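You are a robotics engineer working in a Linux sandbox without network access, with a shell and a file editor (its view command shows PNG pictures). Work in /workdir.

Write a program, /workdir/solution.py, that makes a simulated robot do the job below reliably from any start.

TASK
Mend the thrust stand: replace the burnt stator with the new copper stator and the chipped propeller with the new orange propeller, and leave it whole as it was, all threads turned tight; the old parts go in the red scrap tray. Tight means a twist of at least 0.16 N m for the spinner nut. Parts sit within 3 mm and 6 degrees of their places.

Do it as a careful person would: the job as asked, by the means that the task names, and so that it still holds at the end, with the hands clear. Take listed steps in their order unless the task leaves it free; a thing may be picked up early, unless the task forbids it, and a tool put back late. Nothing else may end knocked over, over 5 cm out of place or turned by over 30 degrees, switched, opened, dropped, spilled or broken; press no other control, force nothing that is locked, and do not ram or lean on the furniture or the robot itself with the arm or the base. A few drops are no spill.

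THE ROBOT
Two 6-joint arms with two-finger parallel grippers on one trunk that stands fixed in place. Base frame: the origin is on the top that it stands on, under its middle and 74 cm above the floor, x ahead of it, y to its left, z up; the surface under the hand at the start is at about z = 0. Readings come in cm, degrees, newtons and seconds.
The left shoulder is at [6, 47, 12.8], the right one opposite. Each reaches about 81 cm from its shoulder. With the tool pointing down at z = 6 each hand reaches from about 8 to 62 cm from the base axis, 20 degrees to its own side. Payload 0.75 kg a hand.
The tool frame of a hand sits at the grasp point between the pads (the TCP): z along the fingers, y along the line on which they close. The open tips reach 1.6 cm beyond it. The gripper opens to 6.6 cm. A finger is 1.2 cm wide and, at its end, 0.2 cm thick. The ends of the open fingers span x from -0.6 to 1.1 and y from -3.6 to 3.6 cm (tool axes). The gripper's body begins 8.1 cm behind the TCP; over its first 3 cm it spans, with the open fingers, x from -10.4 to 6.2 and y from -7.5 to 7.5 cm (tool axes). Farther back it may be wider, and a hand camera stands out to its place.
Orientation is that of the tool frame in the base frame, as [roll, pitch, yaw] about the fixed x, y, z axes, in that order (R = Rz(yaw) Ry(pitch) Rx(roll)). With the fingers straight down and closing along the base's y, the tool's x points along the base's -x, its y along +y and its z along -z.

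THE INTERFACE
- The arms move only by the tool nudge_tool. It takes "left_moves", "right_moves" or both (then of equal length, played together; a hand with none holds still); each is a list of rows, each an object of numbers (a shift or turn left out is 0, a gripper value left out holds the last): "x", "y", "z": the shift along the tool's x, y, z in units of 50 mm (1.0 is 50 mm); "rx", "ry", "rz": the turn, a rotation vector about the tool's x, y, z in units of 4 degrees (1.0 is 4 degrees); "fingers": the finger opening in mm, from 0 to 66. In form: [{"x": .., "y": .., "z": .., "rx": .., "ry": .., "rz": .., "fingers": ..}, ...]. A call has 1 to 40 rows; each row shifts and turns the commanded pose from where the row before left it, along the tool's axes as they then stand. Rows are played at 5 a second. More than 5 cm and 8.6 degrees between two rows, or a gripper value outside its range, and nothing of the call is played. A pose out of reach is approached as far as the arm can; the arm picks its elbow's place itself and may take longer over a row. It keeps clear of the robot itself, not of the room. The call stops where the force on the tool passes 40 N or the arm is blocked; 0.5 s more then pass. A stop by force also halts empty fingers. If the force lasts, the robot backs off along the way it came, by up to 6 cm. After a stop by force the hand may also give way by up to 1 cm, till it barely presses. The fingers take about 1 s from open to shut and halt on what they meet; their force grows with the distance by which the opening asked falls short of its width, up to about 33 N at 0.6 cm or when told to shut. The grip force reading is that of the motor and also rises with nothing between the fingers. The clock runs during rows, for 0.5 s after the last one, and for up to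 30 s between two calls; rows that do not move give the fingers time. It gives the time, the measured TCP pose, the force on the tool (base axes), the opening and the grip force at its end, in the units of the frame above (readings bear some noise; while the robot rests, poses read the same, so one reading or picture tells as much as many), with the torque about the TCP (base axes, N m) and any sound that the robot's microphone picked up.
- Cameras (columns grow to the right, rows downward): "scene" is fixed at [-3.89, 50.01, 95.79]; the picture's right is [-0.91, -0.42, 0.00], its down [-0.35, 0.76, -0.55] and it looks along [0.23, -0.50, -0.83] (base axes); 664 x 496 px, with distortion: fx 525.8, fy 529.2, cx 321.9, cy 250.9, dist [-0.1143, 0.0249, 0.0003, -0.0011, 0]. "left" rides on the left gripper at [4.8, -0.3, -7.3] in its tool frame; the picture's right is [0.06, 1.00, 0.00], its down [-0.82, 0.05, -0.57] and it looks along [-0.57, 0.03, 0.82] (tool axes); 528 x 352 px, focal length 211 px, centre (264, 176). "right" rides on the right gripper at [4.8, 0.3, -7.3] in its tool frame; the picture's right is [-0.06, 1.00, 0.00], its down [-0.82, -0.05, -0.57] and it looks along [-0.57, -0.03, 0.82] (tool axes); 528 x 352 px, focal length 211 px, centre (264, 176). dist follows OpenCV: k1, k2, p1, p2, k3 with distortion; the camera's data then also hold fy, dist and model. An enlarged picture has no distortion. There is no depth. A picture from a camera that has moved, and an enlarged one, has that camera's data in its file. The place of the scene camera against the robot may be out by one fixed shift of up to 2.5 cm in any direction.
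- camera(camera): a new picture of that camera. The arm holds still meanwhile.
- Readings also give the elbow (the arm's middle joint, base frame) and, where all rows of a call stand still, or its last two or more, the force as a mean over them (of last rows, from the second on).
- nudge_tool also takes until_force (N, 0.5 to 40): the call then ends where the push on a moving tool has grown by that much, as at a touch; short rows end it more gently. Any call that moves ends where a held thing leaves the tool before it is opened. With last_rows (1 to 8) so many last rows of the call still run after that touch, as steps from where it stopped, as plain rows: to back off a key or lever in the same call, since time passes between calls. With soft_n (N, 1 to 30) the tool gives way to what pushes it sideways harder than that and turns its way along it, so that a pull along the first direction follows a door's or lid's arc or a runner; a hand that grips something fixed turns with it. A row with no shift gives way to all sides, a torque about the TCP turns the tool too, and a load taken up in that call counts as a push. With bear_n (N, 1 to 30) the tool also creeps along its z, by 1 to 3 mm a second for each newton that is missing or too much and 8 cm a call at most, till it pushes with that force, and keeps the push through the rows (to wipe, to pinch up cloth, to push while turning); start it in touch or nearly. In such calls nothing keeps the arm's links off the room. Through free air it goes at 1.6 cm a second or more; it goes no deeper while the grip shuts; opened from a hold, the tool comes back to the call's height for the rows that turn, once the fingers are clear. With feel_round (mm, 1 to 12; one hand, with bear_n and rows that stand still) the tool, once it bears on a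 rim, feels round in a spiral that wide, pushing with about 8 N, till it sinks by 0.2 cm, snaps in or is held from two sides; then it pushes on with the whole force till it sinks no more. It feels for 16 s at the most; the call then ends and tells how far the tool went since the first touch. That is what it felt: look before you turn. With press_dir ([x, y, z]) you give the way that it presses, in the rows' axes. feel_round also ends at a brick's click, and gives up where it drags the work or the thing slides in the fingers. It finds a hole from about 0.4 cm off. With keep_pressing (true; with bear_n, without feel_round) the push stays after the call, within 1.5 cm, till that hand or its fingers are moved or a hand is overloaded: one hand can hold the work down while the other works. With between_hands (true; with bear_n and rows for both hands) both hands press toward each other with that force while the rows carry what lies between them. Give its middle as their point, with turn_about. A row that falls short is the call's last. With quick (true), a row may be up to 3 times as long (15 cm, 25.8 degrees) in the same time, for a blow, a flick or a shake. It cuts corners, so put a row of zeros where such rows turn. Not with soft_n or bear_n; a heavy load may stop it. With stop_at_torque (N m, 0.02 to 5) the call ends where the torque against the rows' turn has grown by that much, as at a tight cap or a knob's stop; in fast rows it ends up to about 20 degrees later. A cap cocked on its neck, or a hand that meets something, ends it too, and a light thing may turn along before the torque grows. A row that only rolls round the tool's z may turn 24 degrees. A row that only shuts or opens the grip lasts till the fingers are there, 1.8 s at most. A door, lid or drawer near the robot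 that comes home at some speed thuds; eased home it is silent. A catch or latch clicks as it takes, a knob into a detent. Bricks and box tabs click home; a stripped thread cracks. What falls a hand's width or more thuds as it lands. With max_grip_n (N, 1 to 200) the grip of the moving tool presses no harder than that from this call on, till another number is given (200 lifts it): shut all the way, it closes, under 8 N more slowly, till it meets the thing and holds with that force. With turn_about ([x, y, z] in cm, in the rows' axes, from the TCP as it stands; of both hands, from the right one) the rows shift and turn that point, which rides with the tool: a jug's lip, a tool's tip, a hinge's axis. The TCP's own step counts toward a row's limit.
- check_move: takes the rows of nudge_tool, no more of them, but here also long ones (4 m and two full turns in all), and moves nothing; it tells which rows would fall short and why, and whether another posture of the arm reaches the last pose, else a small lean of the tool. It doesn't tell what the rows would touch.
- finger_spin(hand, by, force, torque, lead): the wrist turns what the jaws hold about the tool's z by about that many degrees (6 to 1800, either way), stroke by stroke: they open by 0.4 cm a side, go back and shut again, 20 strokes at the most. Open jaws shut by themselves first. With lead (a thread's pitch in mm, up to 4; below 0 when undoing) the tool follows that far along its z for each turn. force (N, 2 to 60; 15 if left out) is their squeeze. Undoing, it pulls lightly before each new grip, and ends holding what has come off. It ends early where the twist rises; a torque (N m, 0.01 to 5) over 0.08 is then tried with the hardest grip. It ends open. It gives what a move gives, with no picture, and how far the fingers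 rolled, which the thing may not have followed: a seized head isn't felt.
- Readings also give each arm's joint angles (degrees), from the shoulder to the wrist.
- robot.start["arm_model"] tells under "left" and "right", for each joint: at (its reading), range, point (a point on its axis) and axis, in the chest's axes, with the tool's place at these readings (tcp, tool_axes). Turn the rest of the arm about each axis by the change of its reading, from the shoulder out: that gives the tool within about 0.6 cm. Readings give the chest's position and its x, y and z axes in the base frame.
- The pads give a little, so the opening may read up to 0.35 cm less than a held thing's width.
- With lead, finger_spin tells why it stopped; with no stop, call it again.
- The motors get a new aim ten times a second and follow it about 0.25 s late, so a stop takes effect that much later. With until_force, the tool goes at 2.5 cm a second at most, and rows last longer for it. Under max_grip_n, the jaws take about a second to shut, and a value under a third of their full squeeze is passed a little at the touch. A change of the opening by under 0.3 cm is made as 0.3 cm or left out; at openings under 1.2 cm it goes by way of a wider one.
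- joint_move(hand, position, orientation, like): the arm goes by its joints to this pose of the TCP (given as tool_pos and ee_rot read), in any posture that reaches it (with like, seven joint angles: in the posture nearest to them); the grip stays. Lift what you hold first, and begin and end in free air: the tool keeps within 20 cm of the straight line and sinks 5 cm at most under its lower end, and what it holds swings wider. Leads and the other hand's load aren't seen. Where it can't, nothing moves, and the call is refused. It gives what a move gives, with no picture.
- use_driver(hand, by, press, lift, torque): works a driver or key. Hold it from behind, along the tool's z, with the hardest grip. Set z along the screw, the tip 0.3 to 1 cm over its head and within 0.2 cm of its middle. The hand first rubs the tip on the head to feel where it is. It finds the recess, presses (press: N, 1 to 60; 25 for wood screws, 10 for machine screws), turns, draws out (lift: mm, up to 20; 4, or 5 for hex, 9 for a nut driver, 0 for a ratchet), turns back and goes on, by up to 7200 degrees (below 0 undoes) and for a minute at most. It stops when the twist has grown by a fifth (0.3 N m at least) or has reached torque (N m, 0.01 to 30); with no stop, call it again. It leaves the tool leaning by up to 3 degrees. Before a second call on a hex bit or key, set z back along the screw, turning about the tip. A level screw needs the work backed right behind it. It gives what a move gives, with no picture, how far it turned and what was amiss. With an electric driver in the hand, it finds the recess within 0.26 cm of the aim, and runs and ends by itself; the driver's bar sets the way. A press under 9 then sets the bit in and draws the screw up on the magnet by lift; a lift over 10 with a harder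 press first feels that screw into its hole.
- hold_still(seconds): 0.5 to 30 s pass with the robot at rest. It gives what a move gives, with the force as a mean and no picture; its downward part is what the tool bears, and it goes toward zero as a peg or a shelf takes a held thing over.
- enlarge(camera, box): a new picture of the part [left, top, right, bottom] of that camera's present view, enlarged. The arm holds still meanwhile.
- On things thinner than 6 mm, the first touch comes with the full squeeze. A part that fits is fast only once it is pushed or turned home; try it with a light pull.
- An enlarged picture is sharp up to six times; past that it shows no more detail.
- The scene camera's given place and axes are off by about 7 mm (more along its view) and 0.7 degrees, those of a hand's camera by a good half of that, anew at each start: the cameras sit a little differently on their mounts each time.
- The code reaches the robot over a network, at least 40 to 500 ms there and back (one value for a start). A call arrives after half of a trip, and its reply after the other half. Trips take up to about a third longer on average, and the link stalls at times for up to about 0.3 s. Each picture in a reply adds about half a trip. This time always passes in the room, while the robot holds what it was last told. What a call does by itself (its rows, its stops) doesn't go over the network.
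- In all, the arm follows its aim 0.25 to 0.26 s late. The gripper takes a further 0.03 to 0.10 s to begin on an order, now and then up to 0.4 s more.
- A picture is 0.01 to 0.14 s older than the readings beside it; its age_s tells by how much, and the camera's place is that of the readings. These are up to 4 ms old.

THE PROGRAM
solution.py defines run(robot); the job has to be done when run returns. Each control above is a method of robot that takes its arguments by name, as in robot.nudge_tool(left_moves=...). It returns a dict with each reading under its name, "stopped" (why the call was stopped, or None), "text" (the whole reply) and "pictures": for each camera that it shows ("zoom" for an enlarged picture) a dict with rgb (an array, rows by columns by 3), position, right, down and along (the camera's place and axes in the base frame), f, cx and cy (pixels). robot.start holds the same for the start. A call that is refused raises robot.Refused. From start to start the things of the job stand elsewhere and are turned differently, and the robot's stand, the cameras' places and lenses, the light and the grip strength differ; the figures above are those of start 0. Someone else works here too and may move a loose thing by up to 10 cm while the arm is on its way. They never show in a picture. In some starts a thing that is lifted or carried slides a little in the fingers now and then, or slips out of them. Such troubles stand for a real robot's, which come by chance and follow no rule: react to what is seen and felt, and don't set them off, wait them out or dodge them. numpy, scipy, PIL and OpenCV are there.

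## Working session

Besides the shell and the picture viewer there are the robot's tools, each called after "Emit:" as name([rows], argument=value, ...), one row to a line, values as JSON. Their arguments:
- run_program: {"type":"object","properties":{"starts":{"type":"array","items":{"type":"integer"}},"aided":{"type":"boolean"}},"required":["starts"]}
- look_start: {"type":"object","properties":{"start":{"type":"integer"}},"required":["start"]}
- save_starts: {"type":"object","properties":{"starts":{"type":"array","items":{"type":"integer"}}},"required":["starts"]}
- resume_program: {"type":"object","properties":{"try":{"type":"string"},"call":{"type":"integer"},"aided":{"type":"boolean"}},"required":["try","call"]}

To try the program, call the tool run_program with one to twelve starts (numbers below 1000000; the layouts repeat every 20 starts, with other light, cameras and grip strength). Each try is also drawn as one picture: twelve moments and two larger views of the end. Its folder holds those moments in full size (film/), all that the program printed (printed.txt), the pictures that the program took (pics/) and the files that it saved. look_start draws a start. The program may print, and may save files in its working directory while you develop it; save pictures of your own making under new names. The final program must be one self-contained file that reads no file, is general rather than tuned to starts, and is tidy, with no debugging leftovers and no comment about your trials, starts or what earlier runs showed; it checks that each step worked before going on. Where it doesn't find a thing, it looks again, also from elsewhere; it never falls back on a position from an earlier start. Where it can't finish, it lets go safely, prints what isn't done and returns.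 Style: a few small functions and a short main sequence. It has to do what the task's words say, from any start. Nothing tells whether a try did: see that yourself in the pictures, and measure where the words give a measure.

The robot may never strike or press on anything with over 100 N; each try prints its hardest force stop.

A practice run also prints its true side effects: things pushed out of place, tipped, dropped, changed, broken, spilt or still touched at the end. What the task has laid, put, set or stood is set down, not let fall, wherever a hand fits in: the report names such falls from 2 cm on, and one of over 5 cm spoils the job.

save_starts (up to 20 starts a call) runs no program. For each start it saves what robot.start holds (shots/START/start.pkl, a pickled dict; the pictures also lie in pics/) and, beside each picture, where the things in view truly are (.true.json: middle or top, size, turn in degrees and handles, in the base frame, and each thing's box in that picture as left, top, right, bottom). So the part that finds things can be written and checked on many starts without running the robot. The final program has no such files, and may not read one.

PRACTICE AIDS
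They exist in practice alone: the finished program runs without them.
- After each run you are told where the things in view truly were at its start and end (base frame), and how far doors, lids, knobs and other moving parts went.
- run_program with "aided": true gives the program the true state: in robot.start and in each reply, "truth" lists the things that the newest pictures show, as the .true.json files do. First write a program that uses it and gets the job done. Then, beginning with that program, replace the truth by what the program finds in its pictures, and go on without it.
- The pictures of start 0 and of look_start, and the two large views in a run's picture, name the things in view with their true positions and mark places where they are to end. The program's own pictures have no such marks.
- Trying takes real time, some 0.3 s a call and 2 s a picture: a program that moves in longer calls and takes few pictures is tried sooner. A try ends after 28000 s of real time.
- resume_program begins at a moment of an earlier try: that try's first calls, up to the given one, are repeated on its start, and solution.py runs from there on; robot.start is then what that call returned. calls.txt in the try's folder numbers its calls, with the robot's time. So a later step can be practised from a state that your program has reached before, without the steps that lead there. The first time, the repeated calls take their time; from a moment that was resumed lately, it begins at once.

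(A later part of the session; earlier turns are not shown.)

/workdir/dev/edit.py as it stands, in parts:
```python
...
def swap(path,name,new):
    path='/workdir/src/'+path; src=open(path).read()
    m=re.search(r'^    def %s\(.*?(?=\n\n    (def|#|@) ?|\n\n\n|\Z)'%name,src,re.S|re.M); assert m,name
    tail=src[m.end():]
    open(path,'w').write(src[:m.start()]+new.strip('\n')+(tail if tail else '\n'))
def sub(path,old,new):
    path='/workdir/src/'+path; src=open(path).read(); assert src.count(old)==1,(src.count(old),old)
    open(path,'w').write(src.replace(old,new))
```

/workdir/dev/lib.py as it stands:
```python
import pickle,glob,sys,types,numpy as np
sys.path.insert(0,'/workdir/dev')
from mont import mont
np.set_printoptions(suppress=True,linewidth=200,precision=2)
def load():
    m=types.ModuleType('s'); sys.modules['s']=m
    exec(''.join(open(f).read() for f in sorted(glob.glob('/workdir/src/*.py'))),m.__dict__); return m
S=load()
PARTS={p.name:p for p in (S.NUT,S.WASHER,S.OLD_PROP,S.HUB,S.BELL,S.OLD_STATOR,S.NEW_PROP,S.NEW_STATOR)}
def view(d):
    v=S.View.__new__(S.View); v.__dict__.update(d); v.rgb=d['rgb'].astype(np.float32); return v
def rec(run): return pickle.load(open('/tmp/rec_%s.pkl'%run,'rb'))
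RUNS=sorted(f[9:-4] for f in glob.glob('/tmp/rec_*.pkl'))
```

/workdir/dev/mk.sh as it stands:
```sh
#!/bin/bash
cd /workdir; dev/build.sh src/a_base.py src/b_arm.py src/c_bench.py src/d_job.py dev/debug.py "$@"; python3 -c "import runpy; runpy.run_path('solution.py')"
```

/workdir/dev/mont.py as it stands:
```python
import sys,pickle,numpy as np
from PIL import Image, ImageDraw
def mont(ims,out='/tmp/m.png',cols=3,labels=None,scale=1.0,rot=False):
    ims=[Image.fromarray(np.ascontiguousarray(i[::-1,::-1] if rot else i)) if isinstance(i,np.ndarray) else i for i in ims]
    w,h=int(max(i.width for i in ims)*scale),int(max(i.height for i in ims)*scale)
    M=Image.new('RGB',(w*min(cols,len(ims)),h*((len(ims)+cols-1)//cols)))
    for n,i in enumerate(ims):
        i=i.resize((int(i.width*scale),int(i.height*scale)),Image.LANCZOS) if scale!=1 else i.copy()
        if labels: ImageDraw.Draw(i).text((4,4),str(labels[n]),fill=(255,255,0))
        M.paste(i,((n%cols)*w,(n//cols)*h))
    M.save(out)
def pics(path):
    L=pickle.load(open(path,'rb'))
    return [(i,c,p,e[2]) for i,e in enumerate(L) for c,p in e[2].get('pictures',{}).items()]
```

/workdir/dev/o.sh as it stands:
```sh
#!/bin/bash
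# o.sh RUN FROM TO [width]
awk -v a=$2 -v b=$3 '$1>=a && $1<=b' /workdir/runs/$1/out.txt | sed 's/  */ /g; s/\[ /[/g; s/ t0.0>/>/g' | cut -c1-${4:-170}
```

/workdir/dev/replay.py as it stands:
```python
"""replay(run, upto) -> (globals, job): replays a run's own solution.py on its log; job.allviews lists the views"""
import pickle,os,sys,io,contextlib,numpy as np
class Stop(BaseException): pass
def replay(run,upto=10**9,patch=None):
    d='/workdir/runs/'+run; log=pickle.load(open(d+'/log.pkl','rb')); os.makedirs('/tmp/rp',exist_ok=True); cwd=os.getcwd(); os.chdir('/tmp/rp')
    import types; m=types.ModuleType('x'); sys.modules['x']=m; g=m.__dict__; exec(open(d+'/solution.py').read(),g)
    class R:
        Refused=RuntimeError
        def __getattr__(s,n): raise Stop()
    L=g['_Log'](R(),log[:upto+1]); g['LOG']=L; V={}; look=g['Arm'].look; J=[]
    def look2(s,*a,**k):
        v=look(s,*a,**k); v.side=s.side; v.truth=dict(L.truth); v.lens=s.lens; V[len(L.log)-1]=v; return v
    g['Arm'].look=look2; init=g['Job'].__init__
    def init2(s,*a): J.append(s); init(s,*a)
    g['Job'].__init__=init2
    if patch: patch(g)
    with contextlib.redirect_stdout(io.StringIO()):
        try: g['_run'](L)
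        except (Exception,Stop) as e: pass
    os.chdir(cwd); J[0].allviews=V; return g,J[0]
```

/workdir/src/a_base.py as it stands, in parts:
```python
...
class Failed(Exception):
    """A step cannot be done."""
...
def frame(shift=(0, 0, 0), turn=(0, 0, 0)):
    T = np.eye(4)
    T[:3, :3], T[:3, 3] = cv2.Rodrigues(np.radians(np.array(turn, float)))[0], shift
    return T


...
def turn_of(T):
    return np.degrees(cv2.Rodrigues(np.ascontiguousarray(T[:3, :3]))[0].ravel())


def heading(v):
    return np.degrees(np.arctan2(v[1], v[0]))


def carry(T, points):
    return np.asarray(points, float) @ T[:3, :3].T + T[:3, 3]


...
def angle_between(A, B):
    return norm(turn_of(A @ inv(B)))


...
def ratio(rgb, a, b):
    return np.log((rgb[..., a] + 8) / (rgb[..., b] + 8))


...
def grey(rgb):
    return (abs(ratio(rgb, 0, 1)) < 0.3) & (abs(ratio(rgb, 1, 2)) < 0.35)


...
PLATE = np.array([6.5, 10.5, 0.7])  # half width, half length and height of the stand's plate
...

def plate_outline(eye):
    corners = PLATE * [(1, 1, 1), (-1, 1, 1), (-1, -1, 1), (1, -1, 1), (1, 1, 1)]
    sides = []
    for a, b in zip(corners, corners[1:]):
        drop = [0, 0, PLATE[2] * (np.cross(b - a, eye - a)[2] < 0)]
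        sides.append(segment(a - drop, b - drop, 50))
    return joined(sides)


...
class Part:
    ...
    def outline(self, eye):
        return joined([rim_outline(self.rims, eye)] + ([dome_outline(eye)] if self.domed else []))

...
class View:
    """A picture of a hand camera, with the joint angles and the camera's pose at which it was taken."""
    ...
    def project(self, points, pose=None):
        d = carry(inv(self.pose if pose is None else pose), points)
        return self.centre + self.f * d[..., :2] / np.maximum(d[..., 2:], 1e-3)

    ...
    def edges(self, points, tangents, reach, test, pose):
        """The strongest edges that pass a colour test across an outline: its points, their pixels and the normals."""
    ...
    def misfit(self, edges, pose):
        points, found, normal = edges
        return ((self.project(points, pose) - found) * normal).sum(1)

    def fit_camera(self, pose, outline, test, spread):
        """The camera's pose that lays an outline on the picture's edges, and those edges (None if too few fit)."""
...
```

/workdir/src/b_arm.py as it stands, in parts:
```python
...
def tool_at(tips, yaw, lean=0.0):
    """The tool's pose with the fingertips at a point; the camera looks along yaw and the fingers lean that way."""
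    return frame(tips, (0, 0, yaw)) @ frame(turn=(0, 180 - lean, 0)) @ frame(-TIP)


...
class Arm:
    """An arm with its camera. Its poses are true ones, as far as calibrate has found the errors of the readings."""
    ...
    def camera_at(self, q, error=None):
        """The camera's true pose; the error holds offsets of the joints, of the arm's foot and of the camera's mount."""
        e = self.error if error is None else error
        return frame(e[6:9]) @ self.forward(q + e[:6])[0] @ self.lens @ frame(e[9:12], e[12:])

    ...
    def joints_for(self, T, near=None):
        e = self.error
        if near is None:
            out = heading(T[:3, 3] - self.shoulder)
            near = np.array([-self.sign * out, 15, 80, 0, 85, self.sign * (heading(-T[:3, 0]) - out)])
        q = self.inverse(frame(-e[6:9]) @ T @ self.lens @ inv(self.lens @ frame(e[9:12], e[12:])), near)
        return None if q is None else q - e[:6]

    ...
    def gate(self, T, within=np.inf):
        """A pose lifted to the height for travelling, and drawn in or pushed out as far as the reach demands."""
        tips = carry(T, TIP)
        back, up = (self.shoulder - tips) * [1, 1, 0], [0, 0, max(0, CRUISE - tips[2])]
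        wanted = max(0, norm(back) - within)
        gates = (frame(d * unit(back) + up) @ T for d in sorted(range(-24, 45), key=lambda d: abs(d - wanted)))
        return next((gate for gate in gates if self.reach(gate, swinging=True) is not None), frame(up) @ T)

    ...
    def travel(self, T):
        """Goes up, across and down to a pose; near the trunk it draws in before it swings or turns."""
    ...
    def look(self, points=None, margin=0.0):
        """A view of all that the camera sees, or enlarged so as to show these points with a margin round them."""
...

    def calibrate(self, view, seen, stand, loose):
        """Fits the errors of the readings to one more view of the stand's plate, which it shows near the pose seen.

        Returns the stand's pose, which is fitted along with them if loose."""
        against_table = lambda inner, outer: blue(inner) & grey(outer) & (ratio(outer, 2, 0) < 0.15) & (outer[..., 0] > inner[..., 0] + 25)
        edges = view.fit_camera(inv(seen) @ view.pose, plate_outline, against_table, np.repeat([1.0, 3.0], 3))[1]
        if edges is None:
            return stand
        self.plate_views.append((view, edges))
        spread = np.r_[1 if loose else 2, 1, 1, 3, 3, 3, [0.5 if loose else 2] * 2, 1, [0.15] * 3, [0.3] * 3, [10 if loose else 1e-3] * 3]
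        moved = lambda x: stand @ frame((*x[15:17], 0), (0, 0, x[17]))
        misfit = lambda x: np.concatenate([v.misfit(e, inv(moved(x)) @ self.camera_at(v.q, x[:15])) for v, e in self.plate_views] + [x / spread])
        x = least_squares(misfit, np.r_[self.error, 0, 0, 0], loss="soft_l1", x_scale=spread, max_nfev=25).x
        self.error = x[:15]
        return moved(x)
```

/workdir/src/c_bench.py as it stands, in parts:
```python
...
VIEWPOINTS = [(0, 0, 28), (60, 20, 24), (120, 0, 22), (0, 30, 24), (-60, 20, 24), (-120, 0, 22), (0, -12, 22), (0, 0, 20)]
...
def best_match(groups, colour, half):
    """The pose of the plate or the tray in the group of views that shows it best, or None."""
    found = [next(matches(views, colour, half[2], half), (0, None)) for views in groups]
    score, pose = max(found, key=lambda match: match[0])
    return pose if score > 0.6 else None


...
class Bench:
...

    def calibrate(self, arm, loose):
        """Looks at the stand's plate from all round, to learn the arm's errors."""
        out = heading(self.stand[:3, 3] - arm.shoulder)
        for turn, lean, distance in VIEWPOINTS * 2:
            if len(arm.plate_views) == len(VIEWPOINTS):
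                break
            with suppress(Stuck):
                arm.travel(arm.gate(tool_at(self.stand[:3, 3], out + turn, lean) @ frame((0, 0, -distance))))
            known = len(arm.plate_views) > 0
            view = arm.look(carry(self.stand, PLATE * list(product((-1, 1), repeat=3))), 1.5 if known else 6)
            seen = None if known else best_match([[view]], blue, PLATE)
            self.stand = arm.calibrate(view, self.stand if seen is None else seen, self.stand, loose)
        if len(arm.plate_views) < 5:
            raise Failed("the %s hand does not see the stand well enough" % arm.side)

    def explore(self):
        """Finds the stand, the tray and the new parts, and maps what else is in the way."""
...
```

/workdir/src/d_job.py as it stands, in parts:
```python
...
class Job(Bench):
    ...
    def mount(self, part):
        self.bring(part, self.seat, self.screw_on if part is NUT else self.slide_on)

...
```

```bash
cd /workdir; cat > /tmp/t1.py <<'E'
import sys; sys.path.insert(0,'/workdir/dev')
from lib import *
from replay import replay
import cv2
recs=[]
def patch(g):
    fc=g['View'].fit_camera
    def fc2(s,pose,outline,test,spread):
        r=fc(s,pose,outline,test,spread)
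        if spread[0]==1.0:
            e=s.edges(*outline(r[0][:3,3]),2,test,r[0])
            recs.append((len(g['LOG'].log)-1,s,pose,r[0],e))
            print(len(g['LOG'].log)-1,len(e[0]),np.median(abs(s.misfit(e,r[0]))) if len(e[0]) else None,r[1] is not None,(np.linalg.inv(pose)@r[0])[:3,3],g['turn_of'](np.linalg.inv(pose)@r[0]),file=sys.stderr)
        return r
    g['View'].fit_camera=fc2
g,job=replay('019_start133',patch=patch)
ims=[]
for n,v,p0,p1,e in recs[8:14]:
    im=np.clip(v.rgb*1.5,0,255).astype(np.uint8).copy()
    for P,c in ((p0,(255,0,0)),(p1,(0,255,0))):
        for u in v.project(g['plate_outline'](P[:3,3])[0],P): cv2.circle(im,tuple(np.clip(u,-99,999).round().astype(int).tolist()),1,c,-1)
    for u in e[1]: cv2.circle(im,tuple(u.round().astype(int).tolist()),2,(255,255,0),-1)
    ims.append(im)
mont(ims,labels=[r[0] for r in recs[8:14]])
E
python3 /tmp/t1.py
```

```text
42 145 0.06994809943413813 True [-0.22 -0.33  0.04] [-0.94  0.20  1.07]
44 110 0.1327767147744435 True [ 0.05 -0.19 -0.05] [-0.32 -0.42  0.00]
46 97 0.06596958630323388 True [-0.68  0.41  0.05] [ 0.53  0.81  0.53]
48 91 0.05611053475919914 True [-0.19  0.04 -0.27] [-0.28  0.28  0.58]
50 39 0.07269598534829787 False [-1.63 -2.87 -2.60] [-5.11  1.20  1.61]
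52 101 0.11953090869842611 True [ 0.46 -0.04 -0.27] [-0.18 -0.58 -0.43]
54 132 0.06657373527674199 True [ 0.03  0.15  0.10] [ 0.04  0.11  0.00]
56 111 0.060556217993421174 True [-0.01 -0.02  0.07] [-0.06  0.03  0.01]
58 149 0.06038232515742338 True [-0.14 -0.07  0.10] [ 0.01  0.16  0.05]
61 60 0.07446712248227777 True [-14.06  -1.60   0.68] [-1.53 22.20  6.71]
63 51 0.05091089380630801 True [-0.01  5.39  3.78] [12.22 -0.05  2.06]
65 38 0.10282171511805452 False [-0.24  0.13  0.08] [-0.75 -2.10  0.56]
67 27 0.051071099885271753 False [ 0.40 -0.66 -0.11] [-4.85  4.37 -7.71]
69 9 0.08008016639261198 False [ 0.07 -0.50 -0.24] [ 2.69 -3.11  6.56]
71 31 0.17583248001534718 False [-0.38 -9.83 -0.04] [-15.19  -0.75   1.06]
73 29 0.04063319781435219 False [ 6.66 -0.14  0.09] [-2.41 -9.17 -3.72]
75 42 0.08270585526570867 False [ 6.83  0.20  0.01] [-1.94 -9.21 -5.64]
77 13 0.07233451299666602 False [-0.12  0.11  2.29] [-5.12 -6.62 -1.72]
79 25 0.1095851435797414 False [ 0.61 -0.39  0.83] [ 6.19  1.34  2.25]
81 38 0.07709741960592204 False [-0.25  0.12  0.08] [-0.67 -2.05  0.44]
83 24 0.06937288858892497 False [ 0.04  0.40  0.08] [-3.57  4.44 -6.40]
85 8 0.21034770440497774 False [ 0.04 -0.01  0.01] [-0.53 -1.66  6.15]
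87 30 0.07772156964926984 False [-0.39 -9.36 -0.04] [-14.19  -0.79   1.26]
89 33 0.02831056523605443 False [ 7.03 -0.01  0.02] [-2.16 -9.68 -3.79]
91 45 0.08709915718873401 True [ 6.69 -0.08 -0.05] [-2.36 -9.02 -5.26]
```

View /tmp/m.png

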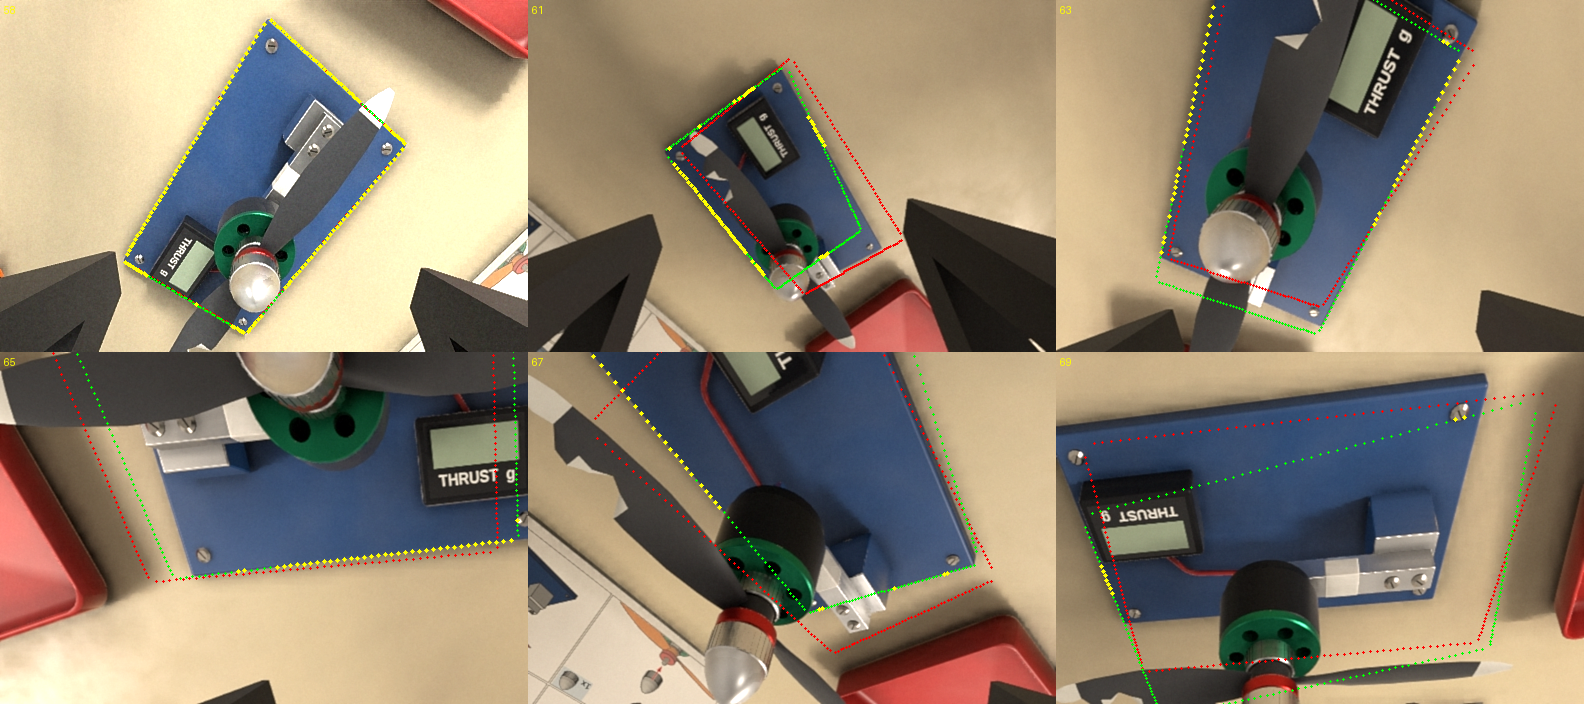

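```bash
cd /workdir; ls runs | tr '\n' ' '; nproc; cat > dev/collect_cal.py <<'E'
import sys; sys.path.insert(0,'/workdir/dev')
import pickle,numpy as np
from replay import replay,Stop
run=sys.argv[1]; out={'views':{'left':[],'right':[]},'order':[]}
def patch(g):
    cal=g['Bench'].calibrate
    def cal2(s,arm,loose):
        out['order'].append((arm.side,loose,s.stand.copy(),arm.lens.copy(),arm.mount.copy()))
        cal(s,arm,loose)
        out[arm.side]=(arm.error.copy(),s.stand.copy(),len(arm.plate_views))
        if len(out['order'])==2: raise Stop()
    g['Bench'].calibrate=cal2
    ac=g['Arm'].calibrate
    def ac2(s,view,*a):
        out['views'][s.side].append(dict(rgb=view.rgb.astype(np.uint8),q=view.q,pose=view.pose,f=view.f,centre=view.centre))
        return ac(s,view,*a)
    g['Arm'].calibrate=ac2
g,job=replay(run,patch=patch)
st=g['LOG'].start; out['start']={k:v for k,v in st.items()}
pickle.dump(out,open('/tmp/cal_%s.pkl'%run,'wb')); print(run,[len(v) for v in out['views'].values()])
E
ls runs | grep -E '^01[5-9]' | xargs -P 4 -n1 env OMP_NUM_THREADS=1 python3 dev/collect_cal.py 2>&1 | tail -50 | tr '\n' ' '
```

```text
002_start0 003_start0 004_start0 004_start10 004_start5 005_start0 005_start10 005_start14 005_start16 005_start5 005_start7 006_start17 006_start19 006_start2 006_start8 007_start0 007_start10 007_start5 008_start0 008_start10 008_start5 009_start0 009_start10 009_start5 010_start0 010_start12 010_start4 010_start7 011_start0 012_start0 012_start12 012_start4 012_start7 013_start0 014_start0 014_start7 015_start0 015_start7 016_start100 016_start101 016_start102 016_start103 016_start104 016_start105 016_start106 016_start107 016_start108 016_start109 016_start110 016_start111 017_start100 017_start104 017_start106 017_start112 017_start113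 017_start114 017_start115 017_start116 017_start117 017_start118 017_start119 017_start120 018_start114 019_start113 019_start114 019_start121 019_start122 019_start123 019_start124 019_start125 019_start126 019_start127 019_start128 019_start133 019_start134 2
    g,job=replay(run,patch=patch)           ~~~~~~^^^^^^^^^^^^^^^^^   File "/workdir/dev/replay.py", line 13, in replay     g['Arm'].look=look2; init=g['Job'].__init__                               ~^^^^^^^ KeyError: 'Job' 016_start103 [9, 11] 016_start101 [9, 9] 016_start102 [10, 9] 016_start100 [8, 13] 016_start106 [9, 13] 016_start105 [8, 9] 016_start104 [8, 9] 016_start107 [8, 9] 016_start108 [9, 11] 016_start109 [9, 9] 016_start111 [9, 11] 016_start110 [8, 9] 017_start100 [8, 9] 017_start104 [8, 8] 017_start106 [9, 13] 017_start112 [12, 14] 017_start113 [8, 9] 017_start115 [8, 9] 017_start114 [9, 9] 017_start116 [9, 9] 017_start117 [8, 10] Traceback (most recent call last):   File "/workdir/dev/collect_cal.py", line 18, in <module>     g,job=replay(run,patch=patch)           ~~~~~~^^^^^^^^^^^^^^^^^   File "/workdir/dev/replay.py", line 5, in replay     d='/workdir/runs/'+run; log=pickle.load(open(d+'/log.pkl','rb')); os.makedirs('/tmp/rp',exist_ok=True); cwd=os.getcwd(); os.chdir('/tmp/rp')                                             ~~~~^^^^^^^^^^^^^^^^^^^ FileNotFoundError: [Errno 2] No such file or directory: '/workdir/runs/018_start114/log.pkl' 017_start119 [8, 9] 017_start118 [8, 8] 017_start120 [8, 9] 019_start113 [8, 9] 019_start114 [9, 9] 019_start121 [8, 9] 019_start122 [9, 9] 019_start123 [9, 9] 019_start126 [9, 9] 019_start124 [9, 9] 019_start125 [8, 9] 019_start127 [8, 9] 019_start133 [9, 16] 019_start128 [8, 9] 019_start134 [9, 14] 
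```

```bash
cd /workdir; cat > dev/t_cal.py <<'E'
import sys; sys.path.insert(0,'/workdir/dev')
from lib import *
import glob,os
class R: pass
def test(run):
    d=pickle.load(open('/tmp/cal_%s.pkl'%run,'rb')); r=R(); r.start=d['start']; out=run[4:]
    stand=d['order'][0][2]
    for side,loose,_,lens,mount in d['order']:
        arm=S.Arm(r,side); arm.lens=lens; s=''
        for vd in d['views'][side]:
            if len(arm.plate_views)>=8: break
            v=view(vd); v.pose=arm.camera_at(v.q); n=len(arm.plate_views)
            seen=None if n else S.best_match([[v]],S.blue,S.PLATE)
            stand=arm.calibrate(v,stand if seen is None else seen,stand,loose)
            s+=' %d'%len(arm.plate_views[-1][1][0]) if arm.plate_views and arm.plate_views[-1][0] is v else ' -'
        res=[np.percentile(abs(v.misfit(e,np.linalg.inv(stand)@arm.camera_at(v.q))),80) for v,e in arm.plate_views]
        old=d.get(side); dev=''
        if old is not None:
            q=arm.joints_for(S.tool_at(stand[:3,3]+[0,0,14],S.heading(stand[:3,3]-arm.shoulder)))
            if q is not None:
                A=np.linalg.inv(stand)@arm.camera_at(q); B=np.linalg.inv(old[1])@arm.camera_at(q,old[0]); dev='d %.2f %.2f'%(np.linalg.norm((A-B)[:3,3]),S.angle_between(A,B))
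        out+=' |%s%s res %.1f %s'%(side[0],s,max(res) if res else -1,dev)
    return out
if __name__=='__main__':
    from multiprocessing import Pool
    runs=sys.argv[1:] or sorted(f[9:-4] for f in glob.glob('/tmp/cal_*.pkl'))
    for o in Pool(2).imap(test,runs): print(o,flush=True)
E
time OMP_NUM_THREADS=1 python3 dev/t_cal.py
```

```text
start100 |r 63 - - 67 - 102 108 162 133 83 137 res 0.6 d 0.06 0.19 |l 139 115 90 62 63 98 152 137 res 1.2 
start101 |r 158 - 119 69 114 86 154 130 172 res 1.5 d 0.01 0.01 |l 149 112 96 63 - 91 140 138 150 res 0.6 
start102 |l 141 111 107 - - 47 152 104 127 112 res 0.4 d 0.00 0.01 |r 172 - 118 65 123 110 168 130 175 res 0.4 d 0.00 0.00
start103 |l 146 120 119 64 - 108 156 112 159 res 0.6 d 0.00 0.01 |r 153 - 113 - 122 99 131 112 161 - 116 res 0.3 d 0.00 0.00
start104 |r 95 62 106 - - 129 98 84 99 res 0.7 d 0.19 0.33 |l 150 114 90 97 71 87 143 115 res 0.8 d 0.07 0.15
start105 |r 154 - 120 45 116 107 136 122 132 res 1.0 d 0.00 0.00 |l 151 115 90 67 62 93 152 143 res 0.9 
start106 |l 143 124 125 66 - 116 157 114 159 res 1.1 d 0.00 0.01 |r 134 - - - 105 89 135 104 152 - 51 - 112 res 0.5 d 0.00 0.00
start107 |r 116 - 114 81 113 97 164 127 157 res 1.8 d 0.01 0.02 |l 151 114 84 49 97 80 114 152 res 1.3 
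start108 |r 140 - 106 - 110 106 118 106 145 - 110 res 0.5 d 0.00 0.01 |l 130 103 78 62 - 80 135 124 134 res 0.7 
start109 |r 139 - 113 65 84 107 141 125 133 res 21.6 d 0.02 0.03 |l 160 114 92 62 45 89 152 143 res 1.1 
start110 |r 140 - 124 51 122 118 150 129 140 res 0.7 d 0.00 0.00 |l 150 113 84 61 55 79 152 146 res 2.1 
start111 |l 154 121 116 61 - 113 157 106 138 res 0.9 d 0.00 0.01 |r 168 - 117 - 123 107 154 135 173 - 113 res 0.4 d 0.00 0.00
start100 |r 131 - 123 50 115 107 156 120 133 res 1.4 d 0.00 0.00 |l 160 115 93 72 74 99 152 135 res 1.4 
start104 |r 99 63 140 65 84 113 101 85 res 2.2 d 0.00 0.00 |l 151 112 89 92 73 88 141 123 res 0.5 d 0.00 0.00
start106 |l 137 118 130 68 - 115 156 109 161 res 2.2 d 0.00 0.00 |r 134 - - - 107 92 132 96 148 - 59 - 114 res 0.6 d 0.00 0.00
start112 |l 80 47 - 57 - - 64 55 72 - 54 66 res 1.5 d 0.00 0.00 |r 101 - - - 104 60 89 74 97 - - - 100 52 res 0.8 
start113 |l 142 115 112 79 49 102 136 116 res 0.9 d 0.00 0.00 |r 151 - 87 73 123 89 118 131 119 res 0.7 
start114 |r 158 - 112 54 109 109 159 121 154 res 14.5 d 0.00 0.00 |l 156 109 113 56 - 107 146 127 161 res 0.6 d 0.00 0.00
start115 |r 141 56 112 - 114 108 151 129 133 res 0.4 d 0.00 0.00 |l 153 113 90 59 60 84 157 148 res 0.6 
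start116 |r 154 - 120 76 114 114 151 131 165 res 1.3 d 0.00 0.00 |l 143 107 109 66 - 99 145 115 150 res 2.5 d 0.00 0.00
start117 |r 157 - 130 - 116 102 155 131 169 61 res 0.5 d 0.00 0.00 |l 145 125 96 69 56 100 144 136 res 0.9 
start118 |r 144 68 112 61 103 106 152 132 res 20.8 d 0.00 0.00 |l 160 113 87 62 64 89 155 154 res 1.3 
start119 |r 157 - 119 57 100 75 153 122 170 res 12.6 d 0.00 0.00 |l 143 123 93 77 48 94 142 130 res 1.2 
start120 |r 136 - 115 82 105 113 164 129 138 res 1.3 d 0.00 0.00 |l 157 114 86 54 48 82 153 141 res 0.8 
start113 |l 154 117 112 83 47 105 140 118 res 1.2 d 0.00 0.00 |r 149 - 90 65 123 93 133 129 141 res 1.5 
start114 |r 158 - 116 54 108 109 165 119 154 res 14.0 d 0.00 0.00 |l 156 122 119 69 - 106 143 135 162 res 2.6 d 0.00 0.00
start121 |r 148 - 91 65 109 96 128 104 157 res 1.0 d 0.00 0.00 |l 146 124 103 88 56 99 143 120 res 0.8 
start122 |l 155 116 123 53 - 114 158 106 128 res 1.1 d 0.00 0.00 |r 170 - 116 59 117 113 175 124 175 res 0.4 d 0.00 0.00
start123 |l 139 123 113 54 - 119 156 102 149 res 0.7 d 0.00 0.00 |r 167 - 118 67 122 98 154 139 172 res 0.7 d 0.00 0.00
start124 |r 57 60 74 - 94 114 85 81 84 res 1.4 d 0.00 0.00 |l 139 104 77 86 - 46 124 115 128 res 0.5 d 0.00 0.00
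start125 |r 146 - 113 74 101 109 154 126 133 res 10.1 d 0.00 0.00 |l 153 114 85 57 47 89 154 150 res 1.0 
start126 |l 135 122 116 60 - 104 153 113 157 res 0.9 d 0.00 0.00 |r 155 - 109 47 107 94 156 129 167 res 14.0 d 0.00 0.00
start127 |r 117 - 116 91 109 94 162 129 156 res 1.1 d 0.00 0.00 |l 151 114 82 61 103 80 107 150 res 0.7 
start128 |r 167 - 116 69 91 97 153 123 169 res 15.1 d 0.00 0.00 |l 146 125 92 68 52 83 146 130 res 0.6 
start133 |l 145 110 98 92 - 101 131 111 149 res 0.8 d 0.00 0.00 |r 58 52 - - - - - - - - - - - - - 45 res 0.6 
start134 |r 120 - - - 110 106 117 86 121 - - - 112 105 res 0.3 d 0.00 0.00 |l 154 113 111 69 - 91 145 128 161 res 1.6 d 0.00 0.00
real	1m47.483s
user	3m20.107s
sys	0m7.361s
```

```bash
cd /workdir; cat > /tmp/t2.py <<'E'
import sys; sys.path.insert(0,'/workdir/dev')
from lib import *
import cv2
class R: pass
ims=[];labs=[]
for run in sys.argv[1:]:
    d=pickle.load(open('/tmp/cal_%s.pkl'%run,'rb')); r=R(); r.start=d['start']
    stand=d['order'][0][2]
    for side,loose,_,lens,mount in d['order']:
        arm=S.Arm(r,side); arm.lens=lens
        for vd in d['views'][side]:
            v=view(vd); v.pose=arm.camera_at(v.q); n=len(arm.plate_views)
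            seen=None if n else S.best_match([[v]],S.blue,S.PLATE)
            stand=arm.calibrate(v,stand if seen is None else seen,stand,loose)
        for v,e in arm.plate_views:
            P=np.linalg.inv(stand)@arm.camera_at(v.q)
            if np.percentile(abs(v.misfit(e,P)),80)>2:
                im=np.clip(v.rgb*1.2,0,255).astype(np.uint8).copy()
                for u in v.project(S.plate_outline(P[:3,3])[0],P): cv2.circle(im,tuple(np.clip(u,-99,999).round().astype(int).tolist()),1,(0,255,0),-1)
                for u in e[1]: cv2.circle(im,tuple(u.round().astype(int).tolist()),2,(255,255,0),-1)
                ims.append(im); labs.append(run+side)
mont(ims,labels=labs)
E
python3 /tmp/t2.py 016_start109 019_start114 017_start118 019_start126 019_start128
```

```text
(no output)
```

View /tmp/m.png

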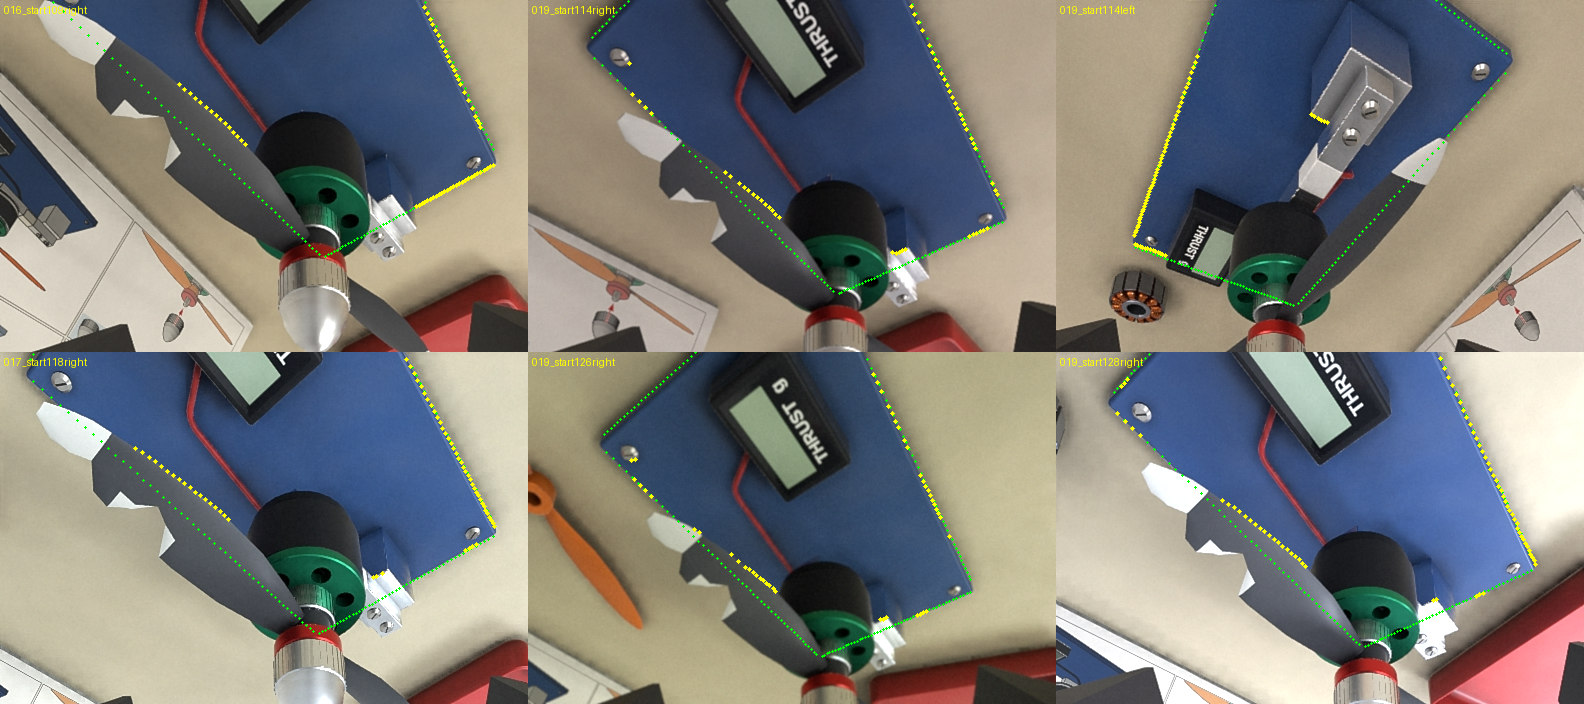

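```bash
cd /workdir; cat dev/edit.py; mkdir -p dev/v5; cp src/*.py dev/v5/; python3 - <<'E'
import sys; sys.path.insert(0,'dev')
from edit import *
swap('b_arm.py','calibrate','''    def calibrate(self, view, seen, stand, loose):
        """Fits the errors of the readings to one more view of the stand's plate, which it shows near the pose seen.

        Returns the stand's pose, which is fitted along with them if loose."""
        guess, beige = inv(seen) @ view.pose, np.percentile(ratio(view.rgb[grey(view.rgb)], 0, 2), 80)
        against_table = lambda inner, outer: (ratio(inner, 0, 2) < beige - 0.45) & (abs(ratio(outer, 0, 2) - beige) < 0.16)
        pose, edges = view.fit_camera(guess, plate_outline, against_table, np.repeat([1.0, 3.0], 3))
        if edges is None or angle_between(pose, guess) > 9:
            return stand
        self.plate_views.append((view, edges))
        spread = np.r_[1 if loose else 2, 1, 1, 3, 3, 3, [0.5 if loose else 2] * 2, 1, [0.15] * 3, [0.3] * 3, [10 if loose else 1e-3] * 3]
        moved = lambda x: stand @ frame((*x[15:17], 0), (0, 0, x[17]))
        misfit = lambda x: np.concatenate([v.misfit(e, inv(moved(x)) @ self.camera_at(v.q, x[:15])) for v, e in self.plate_views] + [x / spread])
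        x = least_squares(misfit, np.r_[self.error, 0, 0, 0], loss="soft_l1", x_scale=spread, max_nfev=25).x
        self.error = x[:15]
        return moved(x)
''')
E
time OMP_NUM_THREADS=1 python3 dev/t_cal.py
```

```text
import re
def swap(path,name,new):
    path='/workdir/src/'+path; src=open(path).read()
    m=re.search(r'^    def %s\(.*?(?=\n\n    (def|#|@) ?|\n\n\n|\Z)'%name,src,re.S|re.M); assert m,name
    tail=src[m.end():]
    open(path,'w').write(src[:m.start()]+new.strip('\n')+(tail if tail else '\n'))
def sub(path,old,new):
    path='/workdir/src/'+path; src=open(path).read(); assert src.count(old)==1,(src.count(old),old)
    open(path,'w').write(src.replace(old,new))
start100 |r - - - - - - - - - - - - - res -1.0 d 9.38 13.61 |l 142 165 92 - 91 100 156 149 res 0.8 
start101 |r 166 90 142 - 162 104 156 130 173 res 0.4 d 0.03 0.03 |l 153 177 98 - 69 94 149 141 151 res 1.8 
start102 |l 154 160 130 - - 153 160 110 132 165 res 0.6 d 0.08 0.17 |r 174 - 154 80 174 122 171 132 176 res 0.4 d 0.02 0.06
start103 |l 151 174 122 - 69 161 159 112 162 res 0.3 d 0.04 0.02 |r 170 - 127 - 173 113 154 131 173 - 127 res 0.4 d 0.02 0.03
start104 |r 102 97 138 - 79 131 104 98 103 res 0.7 d 0.18 0.31 |l 151 127 93 99 95 100 145 118 res 0.6 d 0.03 0.13
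start105 |r 156 71 169 - 172 107 138 123 133 res 1.7 d 0.07 0.16 |l 160 162 90 - 101 95 161 152 res 0.9 
start106 |l 147 174 126 - 78 164 160 114 163 res 1.3 d 0.09 0.08 |r 174 - 114 - 145 107 172 132 172 66 res 1.2 d 0.06 0.11
start107 |r 117 97 150 - 145 108 166 128 158 res 1.2 d 0.08 0.06 |l 160 164 89 - 148 80 132 155 res 0.8 
start108 |r 162 84 172 - 164 107 140 129 168 res 0.5 d 0.03 0.03 |l 151 168 93 - 80 87 150 145 153 res 0.5 
start109 |r 141 83 152 - 85 108 145 126 138 res 0.5 d 0.20 0.49 |l 163 165 94 - 99 92 161 154 162 res 0.7 
start110 |r 140 69 161 - 175 118 154 129 139 res 2.0 d 0.05 0.07 |l 160 165 87 - 89 79 158 154 res 2.6 
start111 |l 158 132 117 - - 115 158 106 140 res 0.3 d 0.23 0.32 |r 174 - 119 - 174 109 156 136 174 50 res 1.2 d 0.01 0.04
start100 |r 132 77 158 - 167 108 158 120 138 res 0.6 d 0.14 0.29 |l 162 167 93 - 98 100 156 145 res 1.0 
start104 |r 104 89 143 51 80 121 104 97 res 0.4 d 0.12 0.20 |l 151 130 94 - 83 104 145 127 res 0.6 d 0.09 0.24
start106 |l 142 182 131 - - 158 160 109 162 res 0.5 d 0.32 0.45 |r 173 - 111 - 132 111 167 126 172 63 res 0.7 d 0.06 0.12
start112 |l 150 92 115 99 95 117 136 115 res 0.6 d 0.19 0.36 |r 152 68 103 - 146 102 151 124 156 res 0.5 
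start113 |l 147 129 113 100 79 125 138 120 res 0.6 d 0.11 0.15 |r 159 58 110 - 138 94 148 133 154 res 1.3 
start114 |r 162 80 135 - 136 110 163 122 157 res 0.5 d 0.16 0.24 |l 163 181 116 - - 110 151 136 165 res 0.5 d 0.06 0.08
start115 |r 144 88 140 55 145 108 153 129 res 1.4 d 0.10 0.18 |l 160 131 90 - 87 84 161 150 res 0.4 
start116 |r 162 93 161 77 156 116 152 132 res 0.6 d 0.06 0.07 |l 152 174 110 - - 101 148 123 157 res 0.4 d 0.03 0.07
start117 |r 158 82 173 - 175 104 158 131 173 res 1.2 d 0.05 0.10 |l 151 180 96 - 80 100 148 145 res 0.5 
start118 |r 144 96 143 46 128 109 156 133 res 1.6 d 0.09 0.27 |l 161 166 90 - 98 89 162 157 res 1.0 
start119 |r 158 67 122 - 111 102 153 125 172 res 1.7 d 0.09 0.17 |l 149 172 93 - 87 95 146 139 res 0.4 
start120 |r 137 80 160 - 147 113 166 129 139 res 1.9 d 0.14 0.27 |l 162 165 88 - 86 83 159 150 res 0.4 
start113 |l 154 131 110 107 76 123 142 123 res 1.7 d 0.16 0.24 |r 159 - 108 - 140 93 150 150 154 res 0.4 
start114 |r 161 72 135 - 138 110 166 121 156 res 0.5 d 0.16 0.22 |l 162 179 119 - - 107 145 139 165 res 0.4 d 0.10 0.21
start121 |r 174 94 130 96 137 99 156 130 res 1.1 d 0.12 0.14 |l 154 174 107 107 87 99 147 127 res 1.4 
start122 |l 156 132 124 - - 145 160 108 129 res 0.4 d 0.03 0.10 |r 175 68 146 86 139 113 176 126 res 0.5 d 0.02 0.05
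start123 |l 143 167 114 - - 119 158 103 153 res 0.3 d 0.05 0.06 |r 173 - 123 - 174 114 154 141 173 res 0.4 d 0.04 0.11
start124 |r 104 117 121 - 106 118 105 100 104 res 0.5 d 0.12 0.30 |l 149 131 99 - 95 91 142 127 149 res 0.5 d 0.05 0.11
start125 |r 148 71 163 - 128 110 156 126 137 res 0.6 d 0.21 0.48 |l 159 166 87 - 94 89 163 152 res 0.6 
start126 |l 141 174 122 - 66 145 160 114 161 res 0.5 d 0.06 0.06 |r 167 - 120 - 149 111 160 136 172 res 0.6 d 0.19 0.33
start127 |r 122 91 146 - 139 108 163 129 157 res 1.2 d 0.17 0.23 |l 160 165 84 - 149 81 129 154 res 0.6 
start128 |r 168 80 118 - 100 103 157 127 172 res 0.6 d 0.08 0.11 |l 151 159 92 - 79 91 149 138 res 0.5 
start133 |l 153 125 115 108 78 118 141 116 res 1.7 d 0.08 0.10 |r 150 125 71 77 167 52 139 137 res 0.5 
start134 |r 165 96 164 - 181 114 148 132 157 res 0.5 d 0.09 0.19 |l 162 182 114 - - 103 151 135 166 res 0.4 d 0.11 0.25
real	1m29.165s
user	2m45.239s
sys	0m7.006s
```

```bash
cd /workdir; cat > /tmp/t3.py <<'E'
import sys; sys.path.insert(0,'/workdir/dev')
from lib import *
import cv2
class R: pass
ims=[];labs=[]
run,want=sys.argv[1:3]
d=pickle.load(open('/tmp/cal_%s.pkl'%run,'rb')); r=R(); r.start=d['start']
stand=d['order'][0][2]
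fc=S.View.fit_camera
def fc2(s,pose,outline,test,spread):
    r=fc(s,pose,outline,test,spread); e=s.edges(*outline(r[0][:3,3]),2,test,r[0])
    if side==want:
        print(len(e[0]),np.median(abs(s.misfit(e,r[0]))) if len(e[0]) else None,r[1] is not None,(np.linalg.inv(pose)@r[0])[:3,3],S.turn_of(np.linalg.inv(pose)@r[0]),seen is not None)
        im=np.clip(s.rgb*1.2,0,255).astype(np.uint8).copy()
        for P,c in ((pose,(255,0,0)),(r[0],(0,255,0))):
            for u in s.project(S.plate_outline(P[:3,3])[0],P): cv2.circle(im,tuple(np.clip(u,-99,999).round().astype(int).tolist()),1,c,-1)
        for u in e[1]: cv2.circle(im,tuple(u.round().astype(int).tolist()),2,(255,255,0),-1)
        ims.append(im)
    return r
S.View.fit_camera=fc2
for side,loose,_,lens,mount in d['order']:
    arm=S.Arm(r,side); arm.lens=lens
    for vd in d['views'][side]:
        v=view(vd); v.pose=arm.camera_at(v.q); n=len(arm.plate_views)
        seen=None if n else S.best_match([[v]],S.blue,S.PLATE)
        stand=arm.calibrate(v,stand if seen is None else seen,stand,loose)
    print(side,arm.error)
mont(ims[:6])
E
python3 /tmp/t3.py 016_start100 right
```

```text
49 0.05020444835925445 True [-0.43 -9.62  0.16] [-9.69 -0.97 -0.74] False
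0 None False [-0.  0.  0.] [0. 0. 0.] False
0 None False [ 0. -0.  0.] [0. 0. 0.] False
97 0.08202890296170506 True [ 3.18 -8.27 -0.47] [-11.17  -3.07  -7.35] True
102 0.09810900309241757 True [ 1.49 -8.25  0.46] [-11.32  -2.93  -2.31] True
29 0.05502193785645693 False [ 0.16  0.04 -0.  ] [-0.27  1.16  0.12] False
115 0.07484103729808424 True [ 2.64 -8.45  4.58] [-12.29  -4.44  -0.47] True
167 0.06987735619358493 True [ 7.66 -1.96  5.43] [-11.9   -4.46  -2.77] False
142 0.09473166606171593 True [  2.78 -10.19   2.96] [-11.9   -3.9   -4.55] True
109 0.1201782746968425 True [ 3.06 -8.55  0.24] [-9.19 -4.55 -5.06] True
5 0.9525622310435219 False [ 0.   -0.11 -0.04] [ 0.94  0.3  -1.13] False
128 0.06212432678336541 True [ 2.84 -8.74 -0.46] [-11.58  -3.12  -7.44] True
156 0.0785196907141529 True [ 3.21 -9.1   0.81] [-12.11  -3.77  -0.79] True
right [0. 0. 0. 0. 0. 0. 0. 0. 0. 0. 0. 0. 0. 0. 0.]
left [ 5.41  0.88 -0.19 -4.94  1.67 -1.93 -1.24  5.45  0.25  0.06 -0.04  0.02  0.16 -0.29 -0.17]
```

View /tmp/m.png

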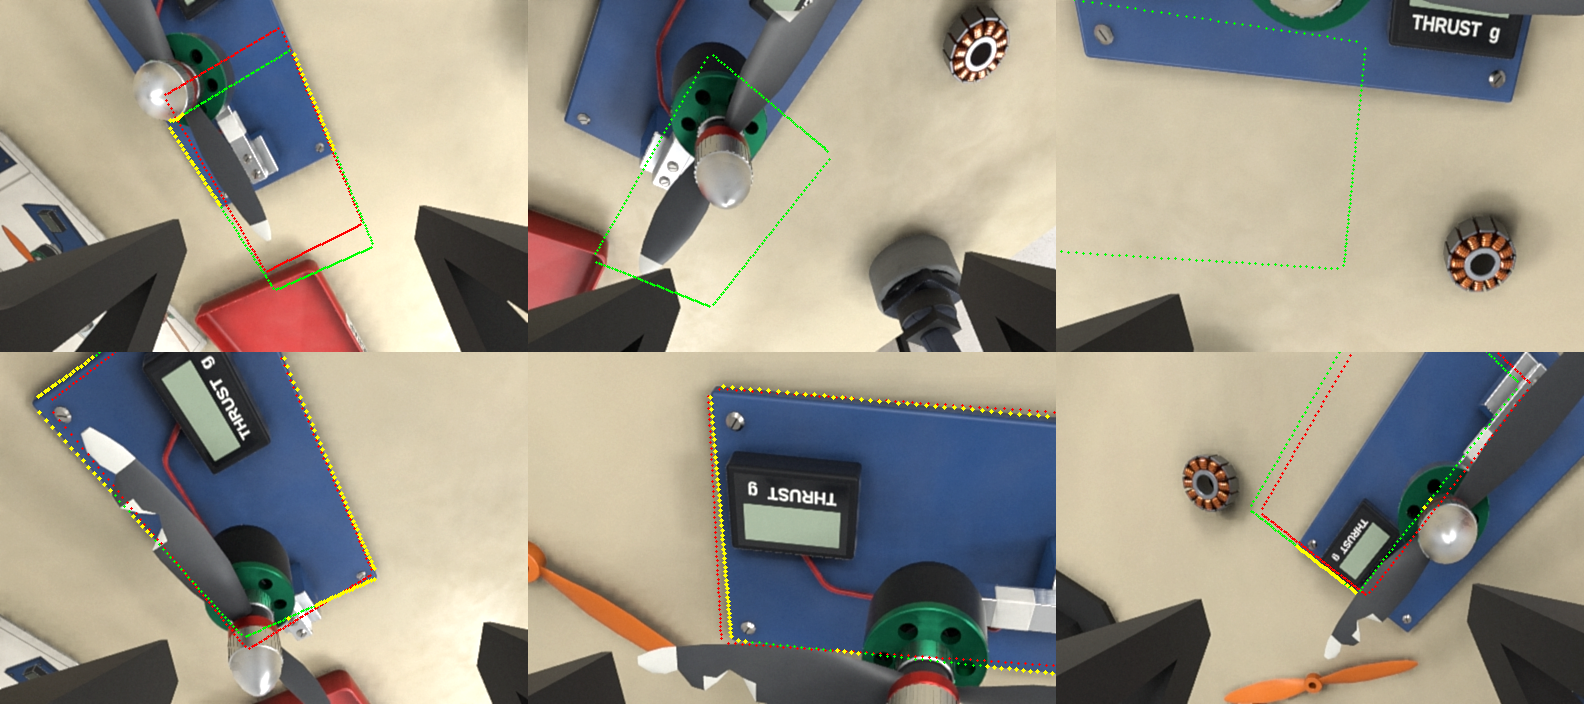

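```bash
cd /workdir; cat > /tmp/t4.py <<'E'
import sys; sys.path.insert(0,'/workdir/dev')
from lib import *
class R: pass
A=[]
for f in sorted(glob.glob('/tmp/cal_*.pkl')):
    d=pickle.load(open(f,'rb')); r=R(); r.start=d['start']
    for side,loose,stand,lens,mount in d['order']:
        arm=S.Arm(r,side); arm.lens=lens
        if side in d:
            e=d[side][0]; ang=[S.angle_between(arm.camera_at(v['q']),arm.camera_at(v['q'],e)) for v in d['views'][side]]
            A.append(max(ang))
            if S.angle_between(lens,mount)>2 or max(ang)>6.5: print(f,side,S.angle_between(lens,mount),max(ang))
print(np.percentile(A,[0,25,50,75,90,100]))
E
python3 /tmp/t4.py
```

```text
/tmp/cal_016_start100.pkl right 10.970253674593222 14.194281730870172
/tmp/cal_016_start100.pkl left 0.582673930748626 7.355170730926298
/tmp/cal_016_start110.pkl left 0.35312238475472757 7.935885210890154
/tmp/cal_017_start100.pkl left 0.5909228728841458 7.523646451586673
/tmp/cal_017_start112.pkl left 0.1982035625477963 7.8712795421017265
/tmp/cal_017_start119.pkl left 0.5570345872628838 6.613314358696631
/tmp/cal_017_start120.pkl left 0.44636275814704046 7.3829489973081746
/tmp/cal_019_start125.pkl right 0.27417236444622956 7.047545799174843
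[ 0.65  2.69  3.47  5.27  6.61 14.19]
```

```bash
cd /workdir; python3 - <<'E'
import sys; sys.path.insert(0,'dev')
from edit import *
sub('b_arm.py','angle_between(pose, guess) > 9','angle_between(pose, guess) > 12')
swap('c_bench.py','calibrate','''    def calibrate(self, arm, loose):
        """Looks at the stand's plate from all round, to learn the arm's errors; begins anew if too few views fit."""
        stand, corners = self.stand, PLATE * list(product((-1, 1), repeat=3))
        for aside, enough in ((0, 6), (25, 6), (-25, 5)):
            self.stand, arm.error, arm.plate_views = stand, np.zeros(15), []
            for turn, lean, distance in VIEWPOINTS:
                yaw = heading(stand[:3, 3] - arm.shoulder) + aside + turn
                with suppress(Stuck):
                    arm.travel(arm.gate(tool_at(self.stand[:3, 3], yaw, lean) @ frame((0, 0, -distance))))
                view = arm.look(carry(self.stand, corners), 1.5 if arm.plate_views else 6)
                seen = None if arm.plate_views else best_match([[view]], blue, PLATE)
                self.stand = arm.calibrate(view, self.stand if seen is None else seen, self.stand, loose)
            if len(arm.plate_views) >= enough:
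                return
        raise Failed("the %s hand does not see the stand well enough" % arm.side)
''')
E
dev/o.sh 019_start114 455 520 200; python3 - <<'E'
import sys; sys.path.insert(0,'/workdir/dev')
from mont import *
P=[p for p in pics('/workdir/runs/019_start114/log.pkl') if 455<=p[0]<=490]
mont([p[2]['rgb'] for p in P],labels=[p[0] for p in P],cols=4,scale=0.7)
E
```

```text
 457 inspect knurled drive hub <[29.51 -3.01 10.22] -0.1> 0.500 0.500 -> <[29.54 -2.97 10.16] -0.1> score 0.47 truth [30.00 -3.00 10.10] yaw -90.0 tilt 0
 457 confirm_on_shaft knurled drive hub -> True 
 457 slide_on -> True 
 457 > mount new orange propeller t=
 457 plan new orange propeller <[29.48 -2.98 11.30] 89.9> (left, right) -> (right, <[1.04 0.00 1.92] -0.0 t30.0>) 
 462 inspect new orange propeller <[19.42 -41.22 -0.43] 74.0> 1.200 -> None score 0.07 truth [20.70 -48.10 0.05] yaw 72.0 tilt 0
 462 > find_again new orange propeller t=
 472 > find new orange propeller (view, view, view) t=
 472 sightings new orange propeller (view, view, view) <[19.41 -41.30 0.00] 0.0> -> (<[20.00 -49.50 0.00] 72.0>) 
 476 inspect new orange propeller <[20.00 -49.50 0.00] 72.0> 1.600 -> None score 0.09 truth [20.70 -49.00 0.05] yaw 71.0 tilt 0
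 477 sightings new orange propeller (view) <[20.00 -49.50 0.00] 72.0> -> () 
 507 sightings new orange propeller [12] <[19.41 -41.30 0.00] 0.0> -> (<[20.00 -49.00 0.00] 72.0>) 
 510 inspect new orange propeller <[20.00 -49.00 0.00] 72.0> 1.600 -> None score 0.16 truth [20.70 -49.00 0.05] yaw 71.0 tilt 0
 511 sightings new orange propeller (view) <[20.00 -49.00 0.00] 72.0> -> () 
```

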